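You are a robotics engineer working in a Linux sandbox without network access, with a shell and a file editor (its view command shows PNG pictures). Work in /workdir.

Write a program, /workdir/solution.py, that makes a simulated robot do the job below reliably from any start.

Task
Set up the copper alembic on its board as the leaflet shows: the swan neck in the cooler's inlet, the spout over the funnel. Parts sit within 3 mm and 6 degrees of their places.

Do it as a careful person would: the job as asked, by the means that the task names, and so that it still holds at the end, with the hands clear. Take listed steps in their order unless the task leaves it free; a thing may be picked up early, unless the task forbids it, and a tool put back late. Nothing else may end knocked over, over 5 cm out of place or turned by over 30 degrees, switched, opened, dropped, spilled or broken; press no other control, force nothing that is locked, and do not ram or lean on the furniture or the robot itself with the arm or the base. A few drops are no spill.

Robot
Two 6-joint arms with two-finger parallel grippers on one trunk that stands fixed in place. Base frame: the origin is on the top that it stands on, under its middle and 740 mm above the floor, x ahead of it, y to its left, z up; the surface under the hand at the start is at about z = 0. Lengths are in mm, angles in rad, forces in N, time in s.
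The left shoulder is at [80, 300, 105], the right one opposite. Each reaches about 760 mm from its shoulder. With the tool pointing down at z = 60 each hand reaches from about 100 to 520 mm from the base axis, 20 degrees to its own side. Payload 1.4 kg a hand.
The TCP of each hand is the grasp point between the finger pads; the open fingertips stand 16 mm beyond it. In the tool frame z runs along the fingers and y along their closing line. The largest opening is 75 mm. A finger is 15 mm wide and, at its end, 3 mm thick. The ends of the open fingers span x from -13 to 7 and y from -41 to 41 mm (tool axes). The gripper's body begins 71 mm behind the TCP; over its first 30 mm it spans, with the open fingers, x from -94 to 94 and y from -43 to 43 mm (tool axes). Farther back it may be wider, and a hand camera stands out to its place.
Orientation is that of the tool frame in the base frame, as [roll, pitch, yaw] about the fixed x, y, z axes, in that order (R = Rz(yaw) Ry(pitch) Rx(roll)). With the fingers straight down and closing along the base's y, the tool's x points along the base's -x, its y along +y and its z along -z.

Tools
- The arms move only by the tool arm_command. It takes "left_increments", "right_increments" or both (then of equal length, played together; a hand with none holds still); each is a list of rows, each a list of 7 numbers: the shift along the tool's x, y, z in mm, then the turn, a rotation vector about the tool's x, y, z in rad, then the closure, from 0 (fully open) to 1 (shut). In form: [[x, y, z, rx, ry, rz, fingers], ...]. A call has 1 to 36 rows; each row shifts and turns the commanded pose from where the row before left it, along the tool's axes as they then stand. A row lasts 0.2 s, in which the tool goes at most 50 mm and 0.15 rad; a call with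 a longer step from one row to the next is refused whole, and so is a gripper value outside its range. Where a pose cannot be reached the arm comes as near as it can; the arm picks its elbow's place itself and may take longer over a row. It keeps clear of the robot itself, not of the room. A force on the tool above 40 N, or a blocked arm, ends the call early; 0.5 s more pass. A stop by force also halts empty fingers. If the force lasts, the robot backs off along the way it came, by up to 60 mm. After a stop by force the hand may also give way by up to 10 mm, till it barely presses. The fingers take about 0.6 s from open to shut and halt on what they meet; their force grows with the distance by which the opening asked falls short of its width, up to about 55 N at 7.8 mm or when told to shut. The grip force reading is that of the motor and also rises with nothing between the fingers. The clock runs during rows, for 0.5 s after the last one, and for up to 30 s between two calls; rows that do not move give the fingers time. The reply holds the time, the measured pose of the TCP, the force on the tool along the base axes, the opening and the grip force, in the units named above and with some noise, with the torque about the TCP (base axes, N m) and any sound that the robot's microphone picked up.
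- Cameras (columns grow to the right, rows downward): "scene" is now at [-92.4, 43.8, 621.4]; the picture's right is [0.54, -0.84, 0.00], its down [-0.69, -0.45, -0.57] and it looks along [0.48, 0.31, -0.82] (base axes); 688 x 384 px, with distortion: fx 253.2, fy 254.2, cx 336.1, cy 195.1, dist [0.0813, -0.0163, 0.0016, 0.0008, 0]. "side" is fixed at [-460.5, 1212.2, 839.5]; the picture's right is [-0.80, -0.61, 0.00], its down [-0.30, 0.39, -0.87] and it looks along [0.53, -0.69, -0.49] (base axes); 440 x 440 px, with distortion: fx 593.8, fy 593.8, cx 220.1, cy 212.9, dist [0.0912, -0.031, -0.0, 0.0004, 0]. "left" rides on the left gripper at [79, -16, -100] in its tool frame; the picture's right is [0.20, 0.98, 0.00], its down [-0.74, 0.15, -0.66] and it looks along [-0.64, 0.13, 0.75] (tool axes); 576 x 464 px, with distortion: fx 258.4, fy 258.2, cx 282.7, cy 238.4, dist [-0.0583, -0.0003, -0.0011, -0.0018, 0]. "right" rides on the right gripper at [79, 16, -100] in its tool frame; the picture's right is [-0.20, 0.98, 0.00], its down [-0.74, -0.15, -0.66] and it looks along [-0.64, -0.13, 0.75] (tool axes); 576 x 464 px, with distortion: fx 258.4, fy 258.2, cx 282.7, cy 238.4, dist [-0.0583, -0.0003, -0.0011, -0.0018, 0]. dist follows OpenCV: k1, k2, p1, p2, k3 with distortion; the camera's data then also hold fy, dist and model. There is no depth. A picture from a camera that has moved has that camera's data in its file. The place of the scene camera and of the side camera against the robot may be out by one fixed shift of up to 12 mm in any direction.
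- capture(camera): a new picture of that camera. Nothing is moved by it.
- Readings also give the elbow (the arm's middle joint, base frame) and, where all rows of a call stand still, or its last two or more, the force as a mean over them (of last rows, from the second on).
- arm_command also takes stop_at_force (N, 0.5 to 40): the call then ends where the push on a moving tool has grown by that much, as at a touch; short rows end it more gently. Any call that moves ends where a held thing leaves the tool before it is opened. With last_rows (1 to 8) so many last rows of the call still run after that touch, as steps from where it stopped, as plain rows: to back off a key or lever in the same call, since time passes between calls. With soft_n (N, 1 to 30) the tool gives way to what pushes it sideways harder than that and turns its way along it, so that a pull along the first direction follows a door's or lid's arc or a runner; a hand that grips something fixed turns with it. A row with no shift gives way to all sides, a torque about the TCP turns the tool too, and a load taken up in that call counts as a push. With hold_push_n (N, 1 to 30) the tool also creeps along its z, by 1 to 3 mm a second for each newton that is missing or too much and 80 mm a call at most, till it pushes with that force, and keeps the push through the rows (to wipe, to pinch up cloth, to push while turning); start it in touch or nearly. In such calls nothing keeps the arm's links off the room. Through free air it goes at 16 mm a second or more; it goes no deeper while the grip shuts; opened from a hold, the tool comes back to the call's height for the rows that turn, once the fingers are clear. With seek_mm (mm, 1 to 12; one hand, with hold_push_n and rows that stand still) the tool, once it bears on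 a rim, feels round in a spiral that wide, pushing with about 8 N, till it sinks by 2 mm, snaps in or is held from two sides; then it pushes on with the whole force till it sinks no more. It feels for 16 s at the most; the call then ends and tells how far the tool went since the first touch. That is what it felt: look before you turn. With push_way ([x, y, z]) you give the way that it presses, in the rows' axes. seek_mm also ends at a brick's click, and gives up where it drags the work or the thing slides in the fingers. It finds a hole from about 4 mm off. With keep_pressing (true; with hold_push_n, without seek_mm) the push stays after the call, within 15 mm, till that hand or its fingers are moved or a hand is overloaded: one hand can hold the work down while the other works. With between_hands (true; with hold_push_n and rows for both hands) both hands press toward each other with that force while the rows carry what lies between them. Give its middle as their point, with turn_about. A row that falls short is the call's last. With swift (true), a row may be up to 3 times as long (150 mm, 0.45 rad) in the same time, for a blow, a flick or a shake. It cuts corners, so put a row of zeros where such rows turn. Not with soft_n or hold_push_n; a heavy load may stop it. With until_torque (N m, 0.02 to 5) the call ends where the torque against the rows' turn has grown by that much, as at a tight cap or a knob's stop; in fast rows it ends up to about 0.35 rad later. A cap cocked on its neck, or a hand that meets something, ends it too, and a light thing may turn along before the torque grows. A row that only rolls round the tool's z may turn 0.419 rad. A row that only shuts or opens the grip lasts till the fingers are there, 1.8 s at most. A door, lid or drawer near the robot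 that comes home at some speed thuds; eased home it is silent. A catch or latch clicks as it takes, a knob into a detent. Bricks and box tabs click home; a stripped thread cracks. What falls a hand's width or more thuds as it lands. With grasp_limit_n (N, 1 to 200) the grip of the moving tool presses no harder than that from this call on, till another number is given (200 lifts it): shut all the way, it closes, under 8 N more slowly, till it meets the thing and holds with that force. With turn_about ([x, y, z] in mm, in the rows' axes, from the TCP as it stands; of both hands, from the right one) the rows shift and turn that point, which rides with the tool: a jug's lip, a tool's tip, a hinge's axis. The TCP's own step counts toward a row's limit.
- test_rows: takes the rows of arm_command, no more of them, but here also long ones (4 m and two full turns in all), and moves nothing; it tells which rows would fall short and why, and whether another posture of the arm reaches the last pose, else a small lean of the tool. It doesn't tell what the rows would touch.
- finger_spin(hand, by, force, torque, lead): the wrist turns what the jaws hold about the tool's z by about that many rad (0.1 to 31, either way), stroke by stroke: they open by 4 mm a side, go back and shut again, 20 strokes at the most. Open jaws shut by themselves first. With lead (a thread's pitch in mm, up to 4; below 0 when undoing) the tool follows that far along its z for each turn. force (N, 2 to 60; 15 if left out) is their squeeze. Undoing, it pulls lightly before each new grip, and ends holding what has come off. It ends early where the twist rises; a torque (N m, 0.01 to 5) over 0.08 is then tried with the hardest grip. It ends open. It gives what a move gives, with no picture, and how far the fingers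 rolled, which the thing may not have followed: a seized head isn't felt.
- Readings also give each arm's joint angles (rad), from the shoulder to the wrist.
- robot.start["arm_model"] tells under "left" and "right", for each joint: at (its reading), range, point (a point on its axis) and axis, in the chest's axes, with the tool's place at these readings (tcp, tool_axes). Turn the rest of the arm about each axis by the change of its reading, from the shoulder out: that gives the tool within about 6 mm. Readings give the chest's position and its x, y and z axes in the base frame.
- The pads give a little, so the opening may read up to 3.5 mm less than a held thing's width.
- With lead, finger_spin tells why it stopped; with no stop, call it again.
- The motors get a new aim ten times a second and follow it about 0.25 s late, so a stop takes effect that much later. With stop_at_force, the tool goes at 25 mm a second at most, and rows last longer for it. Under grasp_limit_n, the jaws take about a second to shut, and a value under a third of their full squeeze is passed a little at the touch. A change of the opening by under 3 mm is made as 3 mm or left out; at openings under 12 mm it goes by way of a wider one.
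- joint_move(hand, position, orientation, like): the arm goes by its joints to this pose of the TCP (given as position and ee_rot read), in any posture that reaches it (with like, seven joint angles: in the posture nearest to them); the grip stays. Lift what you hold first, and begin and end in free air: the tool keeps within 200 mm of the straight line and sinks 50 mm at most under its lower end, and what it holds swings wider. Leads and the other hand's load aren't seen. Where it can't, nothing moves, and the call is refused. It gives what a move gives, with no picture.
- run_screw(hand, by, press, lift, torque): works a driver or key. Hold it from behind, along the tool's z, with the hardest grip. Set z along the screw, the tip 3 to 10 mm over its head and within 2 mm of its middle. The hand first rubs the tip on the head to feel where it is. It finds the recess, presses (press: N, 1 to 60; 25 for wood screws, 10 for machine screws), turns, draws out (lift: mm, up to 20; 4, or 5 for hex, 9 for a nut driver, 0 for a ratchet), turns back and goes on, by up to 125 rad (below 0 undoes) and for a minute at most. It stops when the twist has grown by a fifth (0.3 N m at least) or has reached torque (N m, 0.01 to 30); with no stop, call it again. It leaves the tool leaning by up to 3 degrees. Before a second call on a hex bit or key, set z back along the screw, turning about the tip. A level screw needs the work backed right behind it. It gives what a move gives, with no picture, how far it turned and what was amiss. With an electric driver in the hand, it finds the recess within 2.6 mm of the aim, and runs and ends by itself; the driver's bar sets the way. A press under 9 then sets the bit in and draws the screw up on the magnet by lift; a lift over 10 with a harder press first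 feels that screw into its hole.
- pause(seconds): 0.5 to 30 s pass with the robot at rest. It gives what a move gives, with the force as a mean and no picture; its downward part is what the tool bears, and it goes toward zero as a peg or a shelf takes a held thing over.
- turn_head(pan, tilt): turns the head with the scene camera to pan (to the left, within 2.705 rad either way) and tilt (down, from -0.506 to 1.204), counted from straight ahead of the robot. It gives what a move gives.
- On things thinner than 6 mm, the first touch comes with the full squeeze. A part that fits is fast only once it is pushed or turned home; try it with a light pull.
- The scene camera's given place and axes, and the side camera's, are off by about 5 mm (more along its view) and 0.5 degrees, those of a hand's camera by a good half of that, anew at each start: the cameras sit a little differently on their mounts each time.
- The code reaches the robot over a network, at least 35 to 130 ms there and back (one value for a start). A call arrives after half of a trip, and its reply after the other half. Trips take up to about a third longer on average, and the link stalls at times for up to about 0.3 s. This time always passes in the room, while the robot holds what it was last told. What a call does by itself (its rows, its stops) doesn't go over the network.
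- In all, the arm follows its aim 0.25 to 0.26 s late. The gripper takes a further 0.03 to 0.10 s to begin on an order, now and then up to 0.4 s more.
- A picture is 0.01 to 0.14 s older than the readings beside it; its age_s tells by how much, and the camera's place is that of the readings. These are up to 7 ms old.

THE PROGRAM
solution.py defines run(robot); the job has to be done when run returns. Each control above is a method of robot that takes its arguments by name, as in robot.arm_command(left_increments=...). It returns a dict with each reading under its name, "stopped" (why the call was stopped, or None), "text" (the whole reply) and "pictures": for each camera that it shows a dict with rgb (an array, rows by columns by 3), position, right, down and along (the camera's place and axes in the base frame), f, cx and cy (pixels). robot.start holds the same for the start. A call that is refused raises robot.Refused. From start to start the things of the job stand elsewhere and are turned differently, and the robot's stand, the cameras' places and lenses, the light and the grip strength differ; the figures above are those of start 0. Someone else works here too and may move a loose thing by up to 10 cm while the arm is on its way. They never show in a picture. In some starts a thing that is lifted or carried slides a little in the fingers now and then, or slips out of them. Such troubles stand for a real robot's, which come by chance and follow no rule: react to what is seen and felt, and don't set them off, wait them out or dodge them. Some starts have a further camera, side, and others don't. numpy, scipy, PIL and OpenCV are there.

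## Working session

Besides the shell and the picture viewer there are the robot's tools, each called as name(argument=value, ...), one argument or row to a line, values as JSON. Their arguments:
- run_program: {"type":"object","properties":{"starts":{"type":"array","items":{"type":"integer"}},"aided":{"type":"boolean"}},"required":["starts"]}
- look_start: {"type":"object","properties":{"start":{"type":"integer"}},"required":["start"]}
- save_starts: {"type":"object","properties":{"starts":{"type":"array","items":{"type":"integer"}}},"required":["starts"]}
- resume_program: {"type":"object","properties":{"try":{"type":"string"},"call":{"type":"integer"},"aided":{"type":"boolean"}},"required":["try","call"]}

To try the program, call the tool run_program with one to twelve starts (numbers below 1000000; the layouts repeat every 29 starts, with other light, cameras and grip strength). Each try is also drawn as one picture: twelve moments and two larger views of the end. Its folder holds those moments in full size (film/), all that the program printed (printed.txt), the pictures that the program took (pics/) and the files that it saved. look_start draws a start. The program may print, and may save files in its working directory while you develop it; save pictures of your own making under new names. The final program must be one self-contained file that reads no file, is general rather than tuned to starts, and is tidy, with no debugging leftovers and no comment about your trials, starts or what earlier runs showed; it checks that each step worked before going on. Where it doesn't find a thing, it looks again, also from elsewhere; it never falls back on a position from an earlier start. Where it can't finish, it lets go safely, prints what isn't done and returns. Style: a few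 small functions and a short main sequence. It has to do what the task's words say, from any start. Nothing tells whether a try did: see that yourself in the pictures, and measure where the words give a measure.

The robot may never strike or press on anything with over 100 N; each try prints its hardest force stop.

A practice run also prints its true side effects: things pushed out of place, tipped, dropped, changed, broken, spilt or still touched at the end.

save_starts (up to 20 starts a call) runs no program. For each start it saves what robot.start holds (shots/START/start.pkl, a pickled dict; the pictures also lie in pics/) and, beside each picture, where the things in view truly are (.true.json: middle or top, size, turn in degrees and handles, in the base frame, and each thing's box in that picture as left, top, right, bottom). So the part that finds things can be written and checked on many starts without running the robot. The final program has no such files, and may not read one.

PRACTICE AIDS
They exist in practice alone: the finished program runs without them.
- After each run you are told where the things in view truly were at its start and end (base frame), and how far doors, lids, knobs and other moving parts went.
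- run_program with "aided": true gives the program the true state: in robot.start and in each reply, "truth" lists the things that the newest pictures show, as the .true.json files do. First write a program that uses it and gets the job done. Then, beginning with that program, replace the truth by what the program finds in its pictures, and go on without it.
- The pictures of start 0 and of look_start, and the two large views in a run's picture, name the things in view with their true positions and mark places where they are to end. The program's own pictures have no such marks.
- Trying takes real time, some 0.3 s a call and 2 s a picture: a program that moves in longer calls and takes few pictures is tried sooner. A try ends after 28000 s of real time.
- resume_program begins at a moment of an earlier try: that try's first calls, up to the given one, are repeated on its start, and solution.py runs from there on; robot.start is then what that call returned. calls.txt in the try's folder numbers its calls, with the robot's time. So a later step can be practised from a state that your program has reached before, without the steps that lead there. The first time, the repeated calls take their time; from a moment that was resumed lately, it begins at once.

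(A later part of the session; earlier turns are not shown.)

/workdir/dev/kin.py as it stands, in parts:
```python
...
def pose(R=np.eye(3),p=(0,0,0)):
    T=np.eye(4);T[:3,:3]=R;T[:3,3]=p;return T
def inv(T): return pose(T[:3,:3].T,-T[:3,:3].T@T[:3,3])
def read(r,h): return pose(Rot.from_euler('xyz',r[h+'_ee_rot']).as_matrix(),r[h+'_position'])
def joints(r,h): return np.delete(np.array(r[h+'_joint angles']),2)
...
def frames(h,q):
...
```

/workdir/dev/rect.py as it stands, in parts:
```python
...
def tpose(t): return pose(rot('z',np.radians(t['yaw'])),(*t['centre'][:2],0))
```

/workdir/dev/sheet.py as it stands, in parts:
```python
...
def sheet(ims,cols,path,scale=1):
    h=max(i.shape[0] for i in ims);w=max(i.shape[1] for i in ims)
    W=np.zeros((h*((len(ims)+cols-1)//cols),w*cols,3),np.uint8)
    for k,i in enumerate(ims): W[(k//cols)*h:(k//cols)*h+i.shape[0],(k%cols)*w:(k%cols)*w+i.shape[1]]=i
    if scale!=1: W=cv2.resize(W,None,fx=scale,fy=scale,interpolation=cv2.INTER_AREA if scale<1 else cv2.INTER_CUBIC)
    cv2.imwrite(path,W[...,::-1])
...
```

View /tmp/a.png

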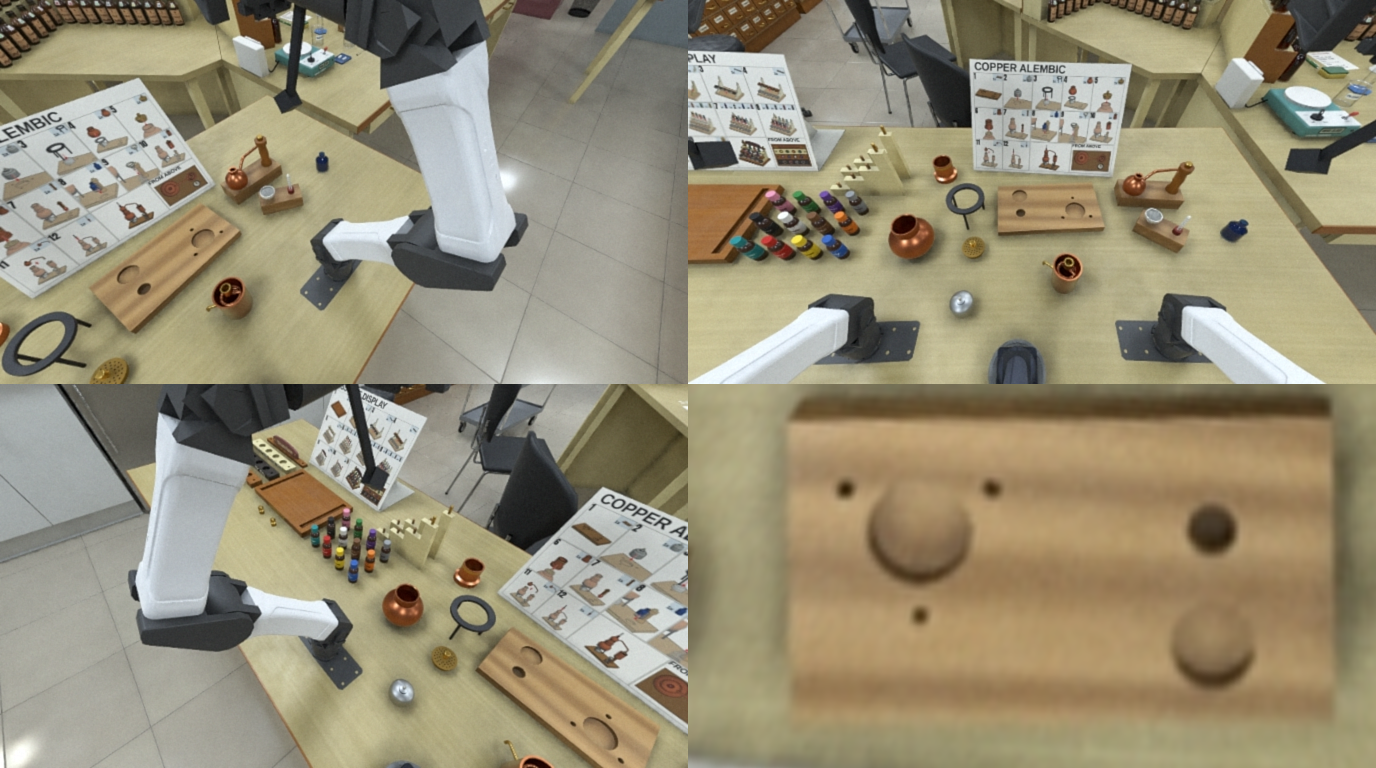

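```bash
cd /workdir; cat > dev/vis.py <<'E'
import cv2, numpy as np
from scipy.spatial import ConvexHull
from scipy.ndimage import map_coordinates
from kin import *
def unit(v): return v/(np.linalg.norm(v,axis=-1,keepdims=True)+1e-12)
def apply(T,P): return np.asarray(P)@T[:3,:3].T+T[:3,3]
def exp6(v): return pose(Rot.from_rotvec(v[3:]).as_matrix(),v[:3])
def log6(T): return np.r_[T[:3,3],Rot.from_matrix(T[:3,:3]).as_rotvec()]
def spread(a,b,step):
    n=max(1,int(round(np.linalg.norm(b-a)/step)))
    return a+np.outer((np.arange(n)+.5)/n,b-a)
def segment_distance(P,line):
    a,d=line[:-1],np.diff(line,axis=0)
    v=P[...,None,:]-a
    u=np.clip((v*d).sum(-1)/(d*d).sum(-1),0,1)
    return np.linalg.norm(v-u[...,None]*d,axis=-1).min(-1)
def ring(r,z,step,at=(0,0)):
    a=np.linspace(0,2*np.pi,max(12,int(2*np.pi*r/step)),endpoint=False)
    out=np.c_[np.cos(a),np.sin(a),0*a]
    return out*r+(*at,z),np.cross((0,0,1),out),out
class Lathe:
    def __init__(s,profile,tone=None):
        s.p=np.array(profile,float);s.tone=tone
        d=unit(np.diff(s.p,axis=0));s.n=np.c_[d[:,1],-d[:,0]]
        s.table=None
    def distance(s,P):
        if s.table is None:
            s.lo=np.array([0,s.p[:,1].min()-4]);s.hi=s.p.max(0)+4
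            g=np.stack(np.meshgrid(*[np.arange(a,b+1,.5) for a,b in zip(s.lo,s.hi)],indexing='ij'),-1)
            inside=np.zeros(g.shape[:2],bool)
            for a,b in zip(s.p,np.roll(s.p,-1,0)):
                if a[1]!=b[1]:
                    z=g[...,1]+1e-6
                    inside^=((a[1]>z)!=(b[1]>z))&(g[...,0]<a[0]+(z-a[1])*(b[0]-a[0])/(b[1]-a[1]))
            s.table=segment_distance(g,s.p)*np.where(inside,-1,1)
        q=np.stack([np.hypot(P[...,0],P[...,1]),P[...,2]],-1);c=np.clip(q,s.lo,s.hi)
        d=map_coordinates(s.table,np.moveaxis((c-s.lo)*2,-1,0),order=1)
        return d+np.linalg.norm(q-c,axis=-1)
    def edges(s,eye,step):
        out=[];rho,phi=np.hypot(eye[0],eye[1]),np.arctan2(eye[1],eye[0])
        for i,(r,z) in enumerate(s.p[1:-1]):
            if r<1: continue
            P,t,o=ring(r,z,step)
            n0,n1=[o*n[0]+(0,0,n[1]) for n in s.n[i:i+2]]
            f0,f1=[((eye-P)*n).sum(1)>0 for n in (n0,n1)]
            convex=s.n[i,0]*s.n[i+1,1]>s.n[i,1]*s.n[i+1,0]
            sil=(f0!=f1)&convex;keep=sil|(f0&f1&(s.n[i]@s.n[i+1]<.85))
            out.append(np.c_[P,t,unit(n0+n1),sil,np.full(len(P),2*i+1),np.ones(len(P))][keep])
        for i,(a,b,n) in enumerate(zip(s.p,s.p[1:],s.n)):
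            if n[0]<.05: continue
            c=(a[0]-n[1]*(eye[2]-a[1])/n[0])/max(rho,1e-6)
            if abs(c)>=1: continue
            for az in phi+np.arccos(c)*np.array([1,-1]):
                o=np.array([np.cos(az),np.sin(az),0]);A,B=o*a[0]+(0,0,a[1]),o*b[0]+(0,0,b[1])
                out.append(line_edges(A,B,o*n[0]+(0,0,n[1]),1,eye,step,2*i))
        return np.vstack(out)
def line_edges(a,b,normal,sil,eye,step,ident=0):
    t=unit(b-a);seen=np.linalg.norm(np.cross(t,unit(eye-a)))
    P=spread(a,b,step/max(seen,.05))
    w=min(1,np.linalg.norm(b-a)*seen/step)
    return np.c_[P,np.tile(np.r_[t,normal,sil,ident,w],(len(P),1))]
class Pipe:
    def __init__(s,line,r,tone=None): s.line=np.array(line,float);s.r=r;s.tone=tone
    def distance(s,P): return segment_distance(P,s.line)-s.r
    def edges(s,eye,step):
        out=[]
        for i,(a,b) in enumerate(zip(s.line,s.line[1:])):
            t=unit(b-a);v=eye-a;v=v-(v@t)*t;c=min(1,s.r/np.linalg.norm(v))
            for k in (1,-1):
                n=c*unit(v)+k*np.sqrt(1-c*c)*np.cross(t,unit(v))
                out.append(line_edges(a+s.r*n,b+s.r*n,n,1,eye,step,i))
        return np.vstack(out)
class Block:
    def __init__(s,corners,tone=None,holes=()):
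        h=ConvexHull(corners);s.tone=tone;s.holes=holes;s.top=h.points[:,2].max();s.corners=h.points
        s.planes=np.unique(h.equations.round(6),axis=0);s.lines=[]
        for i,nb in enumerate(h.neighbors):
            for k,j in enumerate(nb):
                if i<j and h.equations[i,:3]@h.equations[j,:3]<.999:
                    s.lines.append((*h.points[np.delete(h.simplices[i],k)],h.equations[i,:3],h.equations[j,:3]))
    def distance(s,P): return (P@s.planes[:,:3].T+s.planes[:,3]).max(-1)
    def edges(s,eye,step):
        out=[]
        for i,(a,b,n0,n1) in enumerate(s.lines):
            f=int((eye-a)@n0>0)+int((eye-a)@n1>0)
            if f: out.append(line_edges(a,b,unit(n0+n1),f==1,eye,step*1.5,i))
        for i,(x,y,r) in enumerate(s.holes):
            P,t,o=ring(r,s.top,step,(x,y))
            out.append(np.c_[P,t,o,np.full(len(P),2),np.full(len(P),100+i),np.ones(len(P))])
        return np.vstack(out)
def box(x,y,z): return [(a,b,c) for a in x for b in y for c in z]
class Picture:
    def __init__(s,c):
        s.c=c;s.rgb=c['rgb'];s.T=pose(np.c_[c['right'],c['down'],c['along']],c['position'])
        s.T[:3,:3]=Rot.from_matrix(s.T[:3,:3]).as_matrix()
        s.f=np.array([c['f'],c.get('fy',c['f'])]);s.centre=np.array([c['cx'],c['cy']]);s.dist=c.get('dist',np.zeros(5))
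        s.img=cv2.GaussianBlur(s.rgb.astype('f4'),(0,0),.6);s.size=np.array(s.rgb.shape[1::-1]);s.fields={}
    def project(s,X):
        z=np.maximum(X[...,2],5);x,y=X[...,0]/z,X[...,1]/z;r=np.minimum(x*x+y*y,4);k1,k2,p1,p2,k3=s.dist;g=1+r*(k1+r*(k2+r*k3))
        return np.stack([x*g+2*p1*x*y+p2*(r+2*x*x),y*g+p1*(r+2*y*y)+2*p2*x*y],-1)*s.f+s.centre
    def inside(s,uv,m=3): return ((uv>m)&(uv<s.size-1-m)).all(-1)
    def field(s,blur):
        if 0 not in s.fields:
            L=np.log(cv2.GaussianBlur(s.img,(0,0),.7)+30)
            gx,gy=cv2.Sobel(L,-1,1,0)/8,cv2.Sobel(L,-1,0,1)/8
            a,b,c=(gx*gx).sum(2),(gy*gy).sum(2),(gx*gy).sum(2)
            m=a+b
            s.fields[0]=np.dstack([a-b,2*c])/(m+.02**2+1.5*cv2.GaussianBlur(m,(0,0),2))[...,None]*2
        if blur not in s.fields: s.fields[blur]=cv2.GaussianBlur(s.fields[0],(0,0),blur)
        return s.fields[blur]
    def sample(s,img,uv): 
        return cv2.remap(img,uv.astype('f4'),None,cv2.INTER_CUBIC,borderMode=cv2.BORDER_REPLICATE)
    def crossings(s,uv,n,reach):
        t=np.c_[-n[:,1],n[:,0]];d=np.arange(-reach-1,reach+1.1,.5)
        v=sum(s.sample(s.img,uv[:,None]+d[:,None]*n[:,None]+k*t[:,None]) for k in (-1,0,1))/3
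        g=v[:,2:]-v[:,:-2];m=np.linalg.norm(g,axis=2)
        a,b,c=m[:,:-2],m[:,1:-1],m[:,2:]
        peak=(b>a)&(b>=c)
        at=d[2:-2]+np.where(peak,.25*(a-c)/np.minimum(a-2*b+c,-1e-6),0)
        return at,np.where(peak,b/(v[:,2:-2].mean(2)+30),0),g[:,1:-1]
STEPS=np.geomspace(1.5,260,34)
def visible(P,bodies):
    ray=-unit(P);L=np.linalg.norm(P,axis=1)
    Q=P[:,None]+ray[:,None]*np.minimum(STEPS,L[:,None])[...,None]
    ok=np.ones(len(P),bool)
    for shapes,T in bodies:
        q=apply(inv(T),Q)
        for sh in shapes: ok&=(sh.distance(q)>-.12).all(1)
    return ok
def outline(pic,shapes,T,others=(),px=3.):
    eye=inv(T)[:3,3];step=px*max(np.linalg.norm(eye-(0,0,30)),60)/pic.f[0]
    E=np.vstack([np.c_[e,np.full(len(e),i)] for i,e in enumerate(sh.edges(eye,step) for sh in shapes)])
    X=apply(T,E[:,:3]);ok=(X[:,2]>15)&pic.inside(pic.project(X))
    E,X=E[ok],X[ok]
    if len(E): E=E[visible(X+.15*E[:,6:9]@T[:3,:3].T,[(shapes,T),*others])]
    return E
def linearise(pic,E,T):
    X=apply(T,E[:,:3]);uv=pic.project(X)
    D=np.stack([(pic.project(X+e*.01)-uv)*100 for e in np.eye(3)],-1)
    t=unit(np.einsum('nij,nj->ni',D,E[:,3:6]@T[:3,:3].T));n=np.c_[t[:,1],-t[:,0]]
    n*=np.where((np.einsum('nij,nj->ni',D,E[:,6:9]@T[:3,:3].T)*n).sum(1)<0,-1,1)[:,None]
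    J=np.concatenate([D,np.cross(X[:,None],D)],-1)
    return uv,n,J
def draw(pic,uvs,scale=2,cols=((0,255,0),)):
    im=cv2.resize(pic.rgb,None,fx=scale,fy=scale,interpolation=cv2.INTER_CUBIC)
    for k,uv in enumerate(uvs):
        for u in uv:
            x,y=((u+.5)*scale-.5).round().astype(int)
            if 0<=x<im.shape[1] and 0<=y<im.shape[0]: im[y,x]=cols[k%len(cols)]; 
            if scale>1 and 0<=x<im.shape[1]-1 and 0<=y<im.shape[0]-1: im[y:y+2,x:x+2]=cols[k%len(cols)]
    return im
def search(pic,uv,n,J,C,rng=np.random.default_rng(0),keep=4):
    w,V=np.linalg.eigh(C);A=J@(V*np.sqrt(np.maximum(w,0)))
    U,S,Vt=np.linalg.svd(A.reshape(-1,A.shape[2])/np.sqrt(len(A)),full_matrices=False)
    k=max(1,int((S>.4).sum()));S=S[:k];B=(A@Vt[:k].T).astype('f4');back=(V*np.sqrt(np.maximum(w,0)))@Vt[:k].T
    o=np.c_[n[:,0]**2-n[:,1]**2,2*n[:,0]*n[:,1]].astype('f4')
    Z=rng.normal(size=(3000,k))*1.3;Z[0]=0
    blur=float(np.clip(S[0]/4,1,4))
    for rounds in range(6):
        F=pic.field(round(blur*2)/2)
        pos=uv.astype('f4')+(Z.astype('f4')@B.reshape(-1,k).T).reshape(len(Z),-1,2)
        sc=(cv2.remap(F,pos,None,cv2.INTER_LINEAR)*o).sum(2).mean(1)*np.exp(-.02*(Z*Z).sum(1))
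        best=[]
        for i in np.argsort(-sc)[:400]:
            if all(np.linalg.norm((Z[i]-Z[j])*S)>blur*1.5 for j in best): best.append(i)
            if len(best)>=(20 if rounds<3 else keep): break
        top,tsc=Z[best],sc[best]
        Z=np.repeat(top,800//len(top),0);jit=rng.normal(size=Z.shape)*np.minimum(blur/S*.8,.7);jit[::800//len(top)]=0;Z=Z+jit
        blur=max(1.,blur*.7)
    return top@back.T,tsc
def associate(at,strength,pred,sigma):
    w=strength/(strength+.05)*(strength>.015)*np.exp(-.5*((at-pred[:,None])/sigma)**2)
    j=w.argmax(1);i=np.arange(len(j))
    return at[i,j],w[i,j]
def refine(pic,E,T,C,T0,sigmas=(2.5,1.8,1.2,.8,.6)):
    Ci=np.linalg.inv(C)
    for sg in sigmas:
        uv,n,J=linearise(pic,E,T);A=np.einsum('ni,nij->nj',n,J)
        at,st,g=pic.crossings(uv,n,max(3,int(3*sg)));d=np.zeros(6);x0=log6(T@inv(T0))
        for it in range(4):
            y,w=associate(at,st,A@d,sg);w=w*E[:,11]
            H=A.T@(A*w[:,None])/sg**2
            d=np.linalg.solve(H+Ci,A.T@(w*y)/sg**2-Ci@x0)
        T=exp6(d)@T
    return T,w,y-A@d,H
E
cat > dev/calib1.py <<'E'
import sys;sys.path.insert(0,'/workdir/dev')
from vis import *; from sheet import *; from rect import tpose
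import time
def board(p):
    bx,by,br,lr,hr,px,py,pr,qx,qy,qr,top=p
    holes=[(bx,by,br)]+[(bx+lr*np.cos(a),by+lr*np.sin(a),hr) for a in np.radians([30,150,270])]+[(px,py,pr),(qx,qy,qr)]
    return [Block(box((-135,135),(-75,75),(0,top)),holes=holes)]
P0=[-70,20,26,42,4.5,75,20,12.5,75,-37,21,23]
def notfinger(pic,uv):
    im=pic.rgb.astype(float);m=((im.max(2)-im.min(2)<22)&(im.max(2)<120)).astype('u1')
    m=cv2.dilate(cv2.morphologyEx(m,cv2.MORPH_OPEN,np.ones((5,5))),np.ones((13,13)))
    return m[uv[:,1].astype(int),uv[:,0].astype(int)]==0
if __name__=='__main__':
    res=[];ims=[]
    for s in (17,26,19,14):
        st,log=pickle.load(open(f'/workdir/runs/008_start{s}/log.pkl','rb'))
        for k,(tag,cam,c) in enumerate(log):
            if tag!='board': continue
            pic=Picture(c['pictures'][cam]);B=tpose([t for t in c['truth'] if t['name']=='still board'][0])
            T0=inv(pic.T)@B;sh=board(P0)
            Ad=np.eye(6);p=np.array([0,0,128.]);Ad[:3,3:]=np.cross(np.eye(3),p)
            C=Ad@np.diag([5,5,5,.05,.05,.05])**2@Ad.T
            E=outline(pic,sh,T0);uv,n,J=linearise(pic,E,T0);ok=notfinger(pic,uv)
            D,sc=search(pic,uv[ok],n[ok],J[ok],C);out=[]
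            for d in D:
                T=exp6(d)@T0
                for rep in range(2):
                    E=outline(pic,sh,T);E=E[notfinger(pic,linearise(pic,E,T)[0])]
                    T,w,r,H=refine(pic,E,T,C,T0)
                out.append((w.mean(),T,E,H))
            q,T,E,H=max(out,key=lambda o:o[0])
            res.append(dict(s=s,k=k,cam=cam,T=T,B=B,q=q,H=H,n=len(E),c={a:b for a,b in c.items() if a not in('pictures',)},pic=c['pictures'][cam]))
            if s==17: ims.append(lab(draw(pic,[linearise(pic,E,T)[0]],1),f'{k} {q:.2f}'))
        print(s,np.round([r['q'] for r in res if r['s']==s],2))
    pickle.dump(res,open('/workdir/dev/calib1.pkl','wb'));sheet(ims[::6],4,'/tmp/a.png',.75)
E
time python3 dev/calib1.py
```

```text
17 [0.61 0.66 0.65 0.62 0.63 0.7  0.63 0.62 0.65 0.65 0.64 0.64 0.61 0.6
 0.66 0.68 0.63 0.64 0.61 0.63 0.63 0.63 0.67 0.63 0.64 0.57 0.57 0.6
 0.6  0.64 0.61 0.6  0.58 0.61 0.61 0.62 0.57 0.6  0.6  0.63 0.56 0.62
 0.59 0.64 0.56 0.6  0.58 0.57]
26 [0.7  0.66 0.72 0.69 0.79 0.72 0.67 0.68 0.64 0.71 0.67 0.69 0.68 0.73
 0.63 0.67 0.74 0.66 0.65 0.66 0.65 0.67 0.66 0.69 0.67 0.61 0.65 0.67
 0.69 0.67 0.67 0.67 0.65 0.68 0.66 0.71 0.68 0.66 0.67 0.62 0.72 0.65
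 0.63 0.62 0.71 0.66 0.63 0.65]
19 [0.66 0.63 0.68 0.59 0.63 0.66 0.63 0.63 0.62 0.66 0.7  0.64 0.64 0.63
 0.59 0.59 0.7  0.62 0.64 0.59 0.6  0.62 0.61 0.67 0.62 0.6  0.65 0.61
 0.62 0.7  0.63 0.7  0.62 0.65 0.66 0.67 0.65 0.63 0.69 0.66 0.66 0.64
 0.6  0.63 0.64 0.59 0.61 0.7 ]
14 [0.67 0.65 0.65 0.75 0.61 0.6  0.63 0.72 0.6  0.66 0.69 0.68 0.69 0.66
 0.66 0.62 0.6  0.65 0.62 0.77 0.59 0.61 0.59 0.66 0.59 0.55 0.64 0.52
 0.62 0.54 0.53 0.52 0.52 0.52 0.54 0.58 0.65 0.53 0.61 0.54 0.56 0.59
 0.62 0.57 0.55 0.54 0.64 0.57]
real	1m43.762s
user	2m12.435s
sys	0m1.665s
```

View /tmp/a.png

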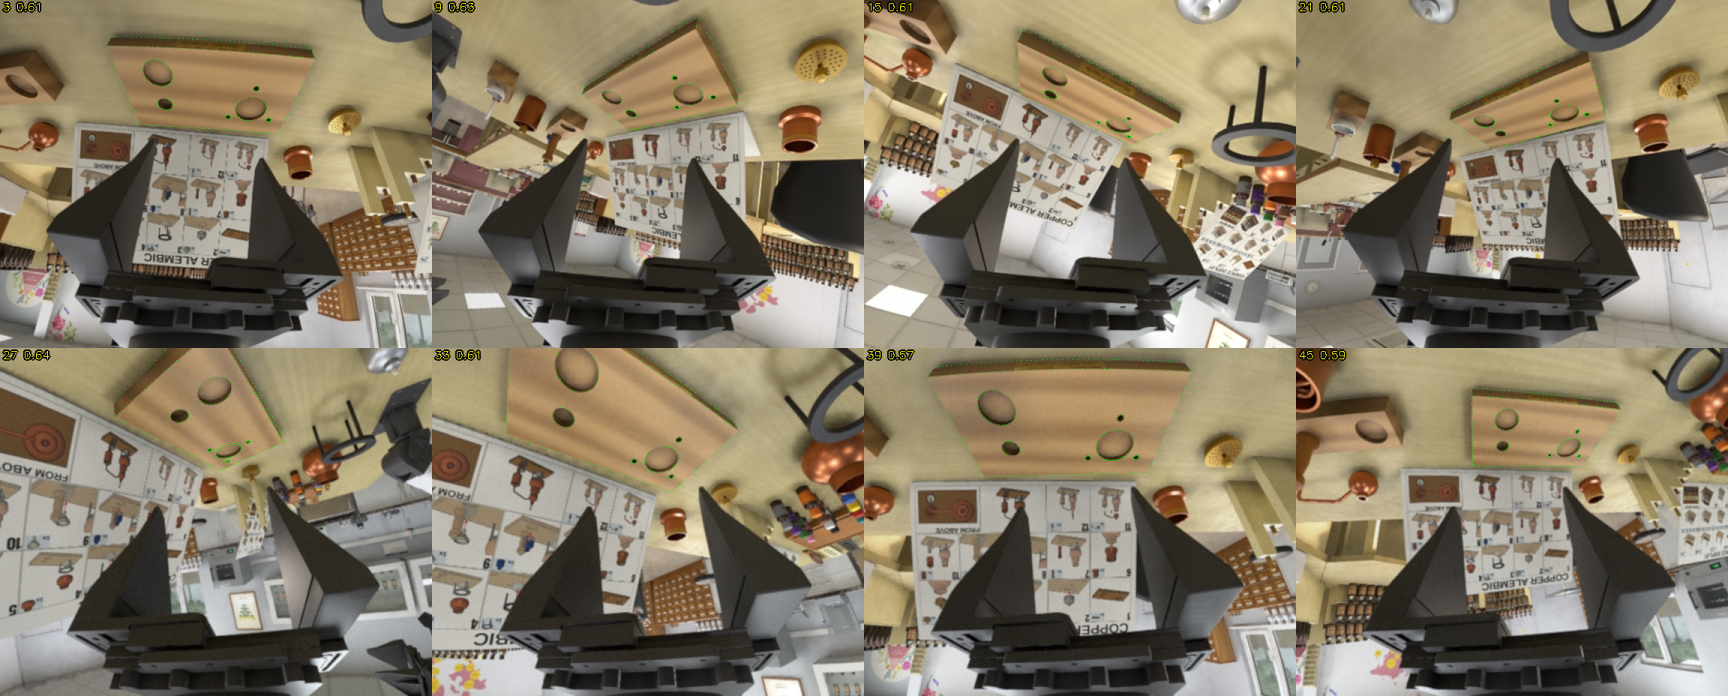

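```bash
cd /workdir; cat > dev/geo.py <<'E'
from vis import *
from scipy.spatial import cKDTree
def alledges(shapes,eye,step): return np.vstack([np.c_[e,np.full(len(e),i)] for i,e in enumerate(sh.edges(eye,step) for sh in shapes)])
def geofit(make,p0,sp,views,mask=None,iters=4,sg=(1.5,1.,.7,.6,.6,.6),verbose=True):
    """views: dicts with pic,T,T0,C,(others)"""
    p0=np.array(p0,float);p=p0.copy();sp=np.array(sp,float);free=np.where(sp>0)[0]
    for it in range(iters):
        s=sg[min(it,len(sg)-1)];sh=make(p);pert=[make(p+.2*np.eye(len(p))[j]) for j in free]
        Hs=np.diag(1/sp[free]**2);gs=Hs@(p0-p)[free];st=[];rms=[]
        for v in views:
            pic,T=v['pic'],v['T'];E=outline(pic,sh,T,v.get('others',()))
            if mask is not None: E=E[mask(v,linearise(pic,E,T)[0],E)]
            if len(E)<15: continue
            uv,n,J=linearise(pic,E,T);A=np.einsum('ni,nij->nj',n,J)
            at,stg,g=pic.crossings(uv,n,max(3,int(3*s)));y,w=associate(at,stg,np.zeros(len(E)),s);w=w*E[:,11]
            G=np.zeros((len(E),len(free)));eye=inv(T)[:3,3]
            key=lambda e:np.c_[e[:,:3],e[:,10]*100,e[:,12]*100]
            def disp(shapes):
                F=alledges(shapes,eye,.5);d,i=cKDTree(key(F)).query(key(E))
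                t=F[i,3:6];P=F[i,:3]+t*((E[:,:3]-F[i,:3])*t).sum(1)[:,None]
                return ((pic.project(apply(T,P))-uv)*n).sum(1),d<2
            d0,ok0=disp(sh)
            for k,s2 in enumerate(pert):
                d,ok=disp(s2);G[:,k]=np.where(ok&ok0,np.clip((d-d0)/.2,-8,8),0)
            W=w/.5**2;Ci=np.linalg.inv(v['C']);x0=log6(T@inv(v['T0']))
            Haa=A.T@(A*W[:,None])+Ci;Hag=A.T@(G*W[:,None]);ga=A.T@(W*y)-Ci@x0
            K=np.linalg.solve(Haa,Hag);Hs=Hs+G.T@(G*W[:,None])-Hag.T@K;gs=gs+G.T@(W*y)-K.T@ga
            st.append((v,np.linalg.solve(Haa,ga),K));rms.append(np.sqrt((w*y*y).sum()/w.sum()));v['E']=E;v['y']=y;v['w']=w;v['H']=Haa
        dp=np.linalg.solve(Hs,gs);p[free]+=dp
        for v,d,K in st: v['T']=exp6(d-K@dp)@v['T']
        if verbose: print(it,'rms %.2f'%np.mean(rms),p.round(2).tolist())
    return p,np.sqrt(np.diag(np.linalg.inv(Hs)))
E
cat > dev/calib2.py <<'E'
from calib1 import *; from geo import *
res=pickle.load(open('/workdir/dev/calib1.pkl','rb'))
def mk(p):
    b=board(p[:12]);h=b[0].holes
    return [Block(box((-p[12],p[12]),(-75,75),(p[13],p[11])),holes=h)]
for r in res: r['raw']=r['pic'];r['pic']=Picture(r['pic']);r['T0']=r['T'];r['C']=np.diag([50,50,50,1,1,1.])**2
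near=[r for r in res if np.linalg.norm(r['T'][:3,3])<290]
p,sd=geofit(mk,P0+[135,0],[2]*11+[0,1,2],near,lambda v,uv,E:notfinger(v['pic'],uv),iters=4)
print(sd.round(2))
geofit(mk,p,[0]*13+[0.01],res,lambda v,uv,E:notfinger(v['pic'],uv)&(E[:,2]>5),iters=5,sg=(1,.7,.6))
for r in res: r['pic']=r.pop('raw')
pickle.dump(res,open('/workdir/dev/calib2.pkl','wb'))
E
cd dev; export OMP_NUM_THREADS=1 OPENBLAS_NUM_THREADS=1; time python3 calib2.py
cat > calib3.py <<'E'
from vis import *; import pickle
np.set_printoptions(suppress=True,linewidth=200)
res=pickle.load(open('/workdir/dev/calib2.pkl','rb'))
for r in res[:48:2]:
    h=r['cam'];Tr=read(r['c'],h);M=inv(Tr)@Picture(r['pic']).T
    Tt=r['B']@inv(r['T'])@inv(M)
    print(h,joints(r['c'],h).round(2),'dp',(Tt-Tr)[:3,3].round(1),'rot base',np.degrees(Rot.from_matrix(Tt[:3,:3]@Tr[:3,:3].T).as_rotvec()).round(1),'tool',np.degrees(log6(inv(Tr)@Tt)[3:]).round(1))
E
python3 calib3.py
```

```text
0 rms 0.31 [-70.02, 19.98, 25.96, 41.94, 4.16, 74.88, 20.04, 12.27, 74.8, -36.75, 20.99, 23.0, 134.9, 0.16]
1 rms 0.24 [-70.03, 19.97, 25.96, 41.94, 4.15, 74.88, 20.04, 12.26, 74.79, -36.75, 20.98, 23.0, 134.91, 0.07]
2 rms 0.22 [-70.04, 19.98, 25.96, 41.94, 4.15, 74.88, 20.02, 12.27, 74.79, -36.76, 20.98, 23.0, 134.93, -0.22]
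3 rms 0.21 [-70.05, 19.97, 25.96, 41.94, 4.15, 74.89, 20.02, 12.27, 74.8, -36.77, 20.99, 23.0, 134.95, -0.54]
[0.1  0.07 0.03 0.05 0.03 0.1  0.07 0.04 0.09 0.07 0.04 0.11 0.36]
0 rms 0.27 [-70.05, 19.97, 25.96, 41.94, 4.15, 74.89, 20.02, 12.27, 74.8, -36.77, 20.99, 23.0, 134.95, -0.54]
1 rms 0.22 [-70.05, 19.97, 25.96, 41.94, 4.15, 74.89, 20.02, 12.27, 74.8, -36.77, 20.99, 23.0, 134.95, -0.54]
2 rms 0.21 [-70.05, 19.97, 25.96, 41.94, 4.15, 74.89, 20.02, 12.27, 74.8, -36.77, 20.99, 23.0, 134.95, -0.54]
3 rms 0.21 [-70.05, 19.97, 25.96, 41.94, 4.15, 74.89, 20.02, 12.27, 74.8, -36.77, 20.99, 23.0, 134.95, -0.54]
4 rms 0.21 [-70.05, 19.97, 25.96, 41.94, 4.15, 74.89, 20.02, 12.27, 74.8, -36.77, 20.99, 23.0, 134.95, -0.54]
left [0.89 0.19 1.25 1.45 1.85 0.64] dp [-4.6 -3.8  1.7] rot base [-2.7 -1.5  5.5] tool [ 0.2 -1.7 -6.1]
left [ 0.7   0.18  1.21  1.36  1.58 -0.22] dp [-5.6 -2.1  2.8] rot base [-2.5 -0.9  5.4] tool [-1.3 -2.  -5.5]
left [ 0.85 -0.08  1.58  1.4   1.75  0.56] dp [-4.7 -4.2  2.2] rot base [-2.3 -1.5  5.7] tool [ 0.  -1.9 -6. ]
left [ 0.27 -0.37  1.8   1.27  1.13 -0.53] dp [-4.2  1.   4.5] rot base [-1.9  0.2  5.1] tool [-1.7 -1.9 -4.8]
left [ 0.7  -0.24  1.82  0.99  1.54 -0.26] dp [-6.  -2.2  4.1] rot base [-2.9 -0.1  4.7] tool [-1.2 -1.8 -5.1]
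left [ 0.51 -0.17  1.69  1.07  1.42 -0.02] dp [-4.9 -1.2  4.9] rot base [-2.5 -0.1  4.8] tool [-0.7 -2.1 -4.9]
left [ 1.38 -0.03  1.67  1.27  2.28  1.43] dp [-8.9 -4.  -0.5] rot base [-4.2 -0.9  4.5] tool [ 0.3 -1.1 -6.1]
left [ 0.55 -0.04  1.64  1.03  1.46 -0.06] dp [-4.5 -1.1  4.6] rot base [-2.4 -0.2  4.9] tool [-0.8 -2.  -5.1]
left [ 1.08 -0.4   1.93  1.02  2.02  0.85] dp [-7.9 -2.7  2.7] rot base [-4.1 -0.4  4.3] tool [ 0.4 -1.8 -5.6]
left [ 1.03 -0.42  1.87  1.21  1.79  0.17] dp [-8.2 -4.6  1.4] rot base [-3.3 -0.4  4.7] tool [-0.6 -2.1 -5.4]
left [ 1.09 -0.06  1.55  1.27  1.95  0.94] dp [-7.1 -4.   1.7] rot base [-3.4 -0.7  5. ] tool [ 0.4 -1.6 -5.9]
left [ 0.41 -0.14  1.62  1.13  1.19 -0.64] dp [-6.1 -0.1  5. ] rot base [-2.2  0.4  4.7] tool [-1.9 -1.6 -4.6]
right [ 0.37 -0.15  1.79  0.93  0.99 -0.61] dp [ 10.3  -2.2 -10.8] rot base [-2.7  1.   1.8] tool [-1.1  3.  -1.1]
right [1.16 0.19 1.14 1.43 1.92 1.  ] dp [ 15.6 -14.4  -9.4] rot base [-6.1  0.3  2.8] tool [ 4.1  1.4 -5.2]
right [0.84 0.44 1.02 1.31 1.74 0.3 ] dp [ 12.7 -11.6  -8.7] rot base [-5.   1.3  2.8] tool [ 2.3  3.4 -4.2]
right [0.89 0.42 1.04 1.25 1.58 0.15] dp [ 13.9 -11.1  -9.9] rot base [-4.8  0.7  2.7] tool [ 1.7  3.9 -3.5]
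right [1.18 0.31 1.19 1.3  1.96 1.03] dp [ 17.6 -15.9  -9.4] rot base [-6.3  0.4  2.6] tool [ 4.3  1.3 -5.2]
right [ 0.36 -0.39  1.87  1.11  0.99 -0.9 ] dp [  8.6  -0.1 -10.7] rot base [-2.5  1.2  2.3] tool [-2.3  2.4 -1.3]
right [0.99 0.6  0.78 1.44 1.83 0.77] dp [ 14.4 -15.1  -9.9] rot base [-5.6  1.   2.8] tool [ 3.8  2.2 -4.6]
right [ 0.58  0.01  1.34  1.38  1.32 -0.38] dp [ 9.3 -4.7 -9.1] rot base [-3.5  1.2  2.8] tool [-0.5  3.7 -2.7]
right [1.03 0.23 1.1  1.45 1.91 0.52] dp [ 15.9 -13.1  -7.3] rot base [-5.7  1.   2.7] tool [ 2.8  3.  -4.9]
right [ 0.89 -0.08  1.29  1.45  1.7   0.54] dp [ 12.6 -11.8  -9.8] rot base [-5.2  0.8  2.6] tool [ 3.1  2.9 -4. ]
right [ 1.4  -0.29  1.75  1.08  2.11  0.47] dp [ 21.3 -12.8 -10. ] rot base [-6.3 -1.5  2.1] tool [ 2.5  2.7 -5.8]
right [ 1.35 -0.02  1.56  1.17  2.18  1.15] dp [ 19.6 -14.7 -10.1] rot base [-7.1 -0.7  1.9] tool [ 4.1  0.5 -6.1]
real	0m43.729s
user	0m42.443s
sys	0m1.235s
```

```bash
cd /workdir/dev; cat > calib4.py <<'E'
from vis import *; import pickle
from scipy.optimize import least_squares
np.set_printoptions(suppress=True,linewidth=200,precision=2)
res=pickle.load(open('/workdir/dev/calib2.pkl','rb'))
for r in res:
    h=r['cam'];r['Tr']=read(r['c'],h);r['M']=inv(r['Tr'])@Picture(r['pic']).T;r['q']=ik(h,r['Tr']);F=frames(h,r['q'])
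    com=[(F[1]@[0,0,130,1])[:3],(F[2]@[-50,0,120,1])[:3],(F[3]@[0,0,60,1])[:3],(F[5]@[-44,0,-110,1])[:3]];m=[1.5,1.,.8,.8];first=[1,2,3,5]
    s=SIDE[h];ax=[F[0][:3,2]*-s,F[1][:3,1],F[2][:3,1],F[3][:3,1],F[4][:3,0]*-s,F[5][:3,2]*-s]
    org=[f[:3,3] for f in F[:5]]+[F[4][:3,3]]
    r['tau']=np.array([sum(np.cross(c-org[j],(0,0,-9.81*mm))@ax[j]/1000 for c,mm,f in zip(com,m,first) if f>=j) for j in range(6)])
def run(name,use):
  print('==',name)
  for s in (17,26,19,14):
    R=[r for r in res if r['s']==s]
    def f(x,out=False):
        o=[];B=R[0]['B']@exp6(np.r_[x[0],x[1],0,0,0,x[2]]);e2=[]
        for r in R:
            a=x[3:].reshape(2,-1)[int(r['cam']=='right')]
            q=r['q']+a[:6]+a[6:12]*r['tau']+a[24:30]*(r['q']-[0,.5,1.3,1,1.57,0])
            T=exp6(a[18:24])@fk(r['cam'],q)@r['M']@exp6(a[12:18])
            e=log6(r['T']@inv(inv(T)@B));Cv=np.linalg.inv(r['H'])+np.diag([.3,.3,.3,.002,.002,.002])**2
            o.append(np.linalg.solve(np.linalg.cholesky(Cv),e));p=r['T'][:3,3];e2.append(np.r_[e[:3]+np.cross(e[3:],p),np.degrees(e[3:])])
        if out: return np.array(e2)
        return np.r_[np.concatenate(o),x/sig]
    sig=np.r_[.3,.3,.005,np.tile(np.r_[[.06]*6,np.array([1e-6,.01,.01,.02,.02,.02])*use[0]+1e-7,[3]*3,[.006]*3,np.array([3,3,3,.01,.01,.01])*use[1]+1e-7,[.02*use[2]+1e-7]*6],2)]
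    sol=least_squares(f,np.zeros(len(sig)),x_scale=sig,loss='soft_l1',max_nfev=6);e=f(sol.x,True)
    print(s,'rms',np.sqrt((e**2).mean(0)),'cost %.0f'%sol.cost,'board',sol.x[:3])
    for a in sol.x[3:].reshape(2,-1): print('    off',np.degrees(a[:6]),'flex',np.degrees(a[7:12]) if use[0] else '','mount',a[12:15],np.degrees(a[15:18]),a[18:21] if use[1] else '',np.degrees(a[21:24]) if use[1] else '',a[24:]*100 if use[2] else '')
run('offsets',(0,0,0));run('flex',(1,0,0));run('all',(1,1,1))
E
export OMP_NUM_THREADS=1 OPENBLAS_NUM_THREADS=1; time python3 calib4.py
```

```text
== offsets
17 rms [4.4  3.47 3.39 0.55 0.62 0.8 ] cost 1108 board [ 0. -0. -0.]
    off [ 0.56 -1.62  1.13 -0.92  1.1   4.55] flex  mount [ 0.14 -0.79 -0.93] [-0.06  0.09  0.02]   
    off [-1.27  2.23 -0.65  1.86  0.79 -4.48] flex  mount [-0.42  1.37  2.04] [-0.02  0.02 -0.02]   
26 rms [4.08 5.17 2.55 0.72 0.32 0.55] cost 1014 board [-0. -0.  0.]
    off [-0.28  1.35  0.93  1.64  2.31 -4.19] flex  mount [0.42 0.32 0.39] [ 0.01 -0.01  0.03]   
    off [-0.3   0.08  1.24  1.19  0.79 -0.77] flex  mount [-0.1  -0.31 -0.54] [ 0.01 -0.   -0.01]   
19 rms [4.59 1.85 2.25 0.86 0.95 0.64] cost 1085 board [-0.   -0.02 -0.  ]
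    off [ 1.04 -0.9   0.16 -1.52  1.87  4.33] flex  mount [-0.64 -0.49 -0.48] [-0.02  0.02 -0.01]   
    off [ 1.36 -1.09  1.   -0.23  0.91  1.4 ] flex  mount [ 0.54 -0.62 -0.78] [-0.02 -0.   -0.  ]   
14 rms [4.47 1.96 2.71 0.49 0.7  0.53] cost 909 board [ 0.  0. -0.]
    off [-0.24  0.57  0.44  0.14  0.73 -0.08] flex  mount [-0.01  0.01  0.23] [-0.  0.  0.]   
    off [-1.08  1.38  1.19  0.95  0.07 -0.6 ] flex  mount [-0.14  0.02  0.16] [ 0.01  0.   -0.  ]   
== flex
17 rms [5.2  2.55 3.31 0.86 0.63 0.75] cost 1239 board [-0. -0. -0.]
    off [-0.42 -1.22  0.28 -0.55 -0.24  4.75] flex [-0.02  0.04 -0.05  0.01  0.  ] mount [-0.22 -0.45 -0.39] [-0.02  0.03 -0.02]   
    off [-1.01  1.33  0.15  0.99  1.18 -4.07] flex [ 0.04  0.01  0.06 -0.06  0.  ] mount [-0.47  0.44  0.66] [ 0.01  0.01 -0.03]   
26 rms [5.74 7.32 3.11 0.95 0.65 1.1 ] cost 1590 board [-0. -0.  0.]
    off [-0.27  0.85  0.7   1.36  2.01 -3.26] flex [ 0.06  0.1   0.09 -0.02 -0.  ] mount [0.32 0.23 0.22] [ 0.01 -0.01  0.02]   
    off [-0.52  0.18  0.86  1.11  0.86 -0.84] flex [0.01 0.13 0.09 0.02 0.  ] mount [-0.1  -0.12 -0.3 ] [ 0.01 -0.   -0.01]   
19 rms [4.7  1.95 2.17 0.92 0.93 0.68] cost 1124 board [-0.   -0.01 -0.  ]
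    off [ 0.84 -1.09  0.01 -1.43  1.65  4.15] flex [ 0.04  0.02 -0.08  0.03  0.  ] mount [-0.59 -0.43 -0.44] [-0.02  0.02 -0.01]   
    off [ 1.38 -0.95  0.58 -0.49  0.95  1.52] flex [ 0.05  0.09 -0.03  0.02 -0.  ] mount [ 0.51 -0.52 -0.6 ] [-0.02 -0.   -0.  ]   
14 rms [2.55 4.81 4.73 0.6  0.22 0.44] cost 886 board [ 0.    0.01 -0.  ]
    off [-0.18  0.6   0.25  0.27  0.67 -0.1 ] flex [-0.    0.03 -0.03 -0.08  0.  ] mount [-0.16  0.25  0.91] [-0.    0.    0.01]   
    off [-1.53  1.64  0.4   2.07 -1.31 -1.27] flex [ 0.03  0.05  0.11 -0.06 -0.  ] mount [-0.06  0.66  0.84] [0.02 0.01 0.  ]   
== all
17 rms [2.31 2.85 3.03 0.46 0.38 0.45] cost 691 board [ 0. -0. -0.]
    off [ 0.16 -1.31  0.53 -0.9   0.65  4.78] flex [ 0.04  0.07 -0.09  0.02 -0.  ] mount [-0.11 -0.58 -0.52] [-0.04  0.06 -0.01] [-0.91 -0.26 -0.38] [ 0.   -0.16  0.16] [ 0.22  0.33 -0.06 -0.02 -0.08  0.08]
    off [-0.8   1.81 -0.38  2.33  0.83 -4.45] flex [ 0.03 -0.08  0.13 -0.11 -0.  ] mount [-0.52  1.02  1.29] [ 0.01  0.01 -0.03] [1.11 0.27 0.6 ] [-0.17  0.13  0.2 ] [-1.01 -0.38 -0.01  0.2   0.49 -0.05]
26 rms [5.72 7.5  3.15 0.97 0.61 1.06] cost 1518 board [ 0. -0.  0.]
    off [-0.18  0.8   0.7   1.42  2.   -3.3 ] flex [ 0.06  0.1   0.09 -0.02 -0.  ] mount [0.32 0.23 0.21] [ 0.01 -0.01  0.02] [0.41 0.16 0.14] [ 0.05  0.03 -0.07] [-0.22 -0.13  0.05  0.08  0.09  0.08]
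    off [-0.49  0.24  0.82  1.16  0.9  -0.83] flex [ 0.02  0.12  0.09  0.02 -0.  ] mount [-0.09 -0.09 -0.27] [ 0.01 -0.   -0.01] [-0.03 -0.15  0.02] [-0.01 -0.02 -0.02] [-0.02 -0.04  0.08  0.06 -0.06  0.07]
19 rms [3.86 1.98 1.78 0.85 0.81 0.6 ] cost 945 board [-0.   -0.01 -0.  ]
    off [ 0.76 -0.96 -0.01 -1.5   1.7   4.11] flex [ 0.04  0.02 -0.09  0.03  0.  ] mount [-0.57 -0.42 -0.39] [-0.02  0.02 -0.01] [-0.72 -0.18 -0.3 ] [-0.02 -0.11  0.11] [ 0.39  0.26  0.08 -0.18 -0.15 -0.09]
    off [ 1.07 -0.7   0.61 -0.57  0.92  1.44] flex [ 0.04  0.09 -0.04  0.02 -0.  ] mount [ 0.49 -0.52 -0.57] [-0.02 -0.   -0.  ] [-0.64  0.24 -0.29] [-0.02 -0.12 -0.08] [ 0.38  0.19 -0.01 -0.   -0.1  -0.03]
14 rms [1.99 3.96 4.14 0.55 0.23 0.42] cost 703 board [ 0.    0.01 -0.  ]
    off [-0.09  0.44  0.31  0.24  0.61 -0.1 ] flex [-0.    0.04 -0.02 -0.05  0.  ] mount [-0.11  0.17  0.72] [0.   0.   0.01] [ 0.33 -0.27 -0.  ] [ 0.06  0.05 -0.07] [-0.51 -0.1   0.03  0.07  0.23 -0.05]
    off [-1.31  1.34  0.54  1.92 -1.28 -1.21] flex [ 0.01  0.08  0.11 -0.05  0.  ] mount [-0.05  0.51  0.66] [0.02 0.01 0.  ] [0.6  0.15 0.32] [-0.06  0.1   0.08] [-0.51 -0.3   0.14  0.11  0.21 -0.31]
real	0m50.844s
user	0m50.577s
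sys	0m0.200s
```

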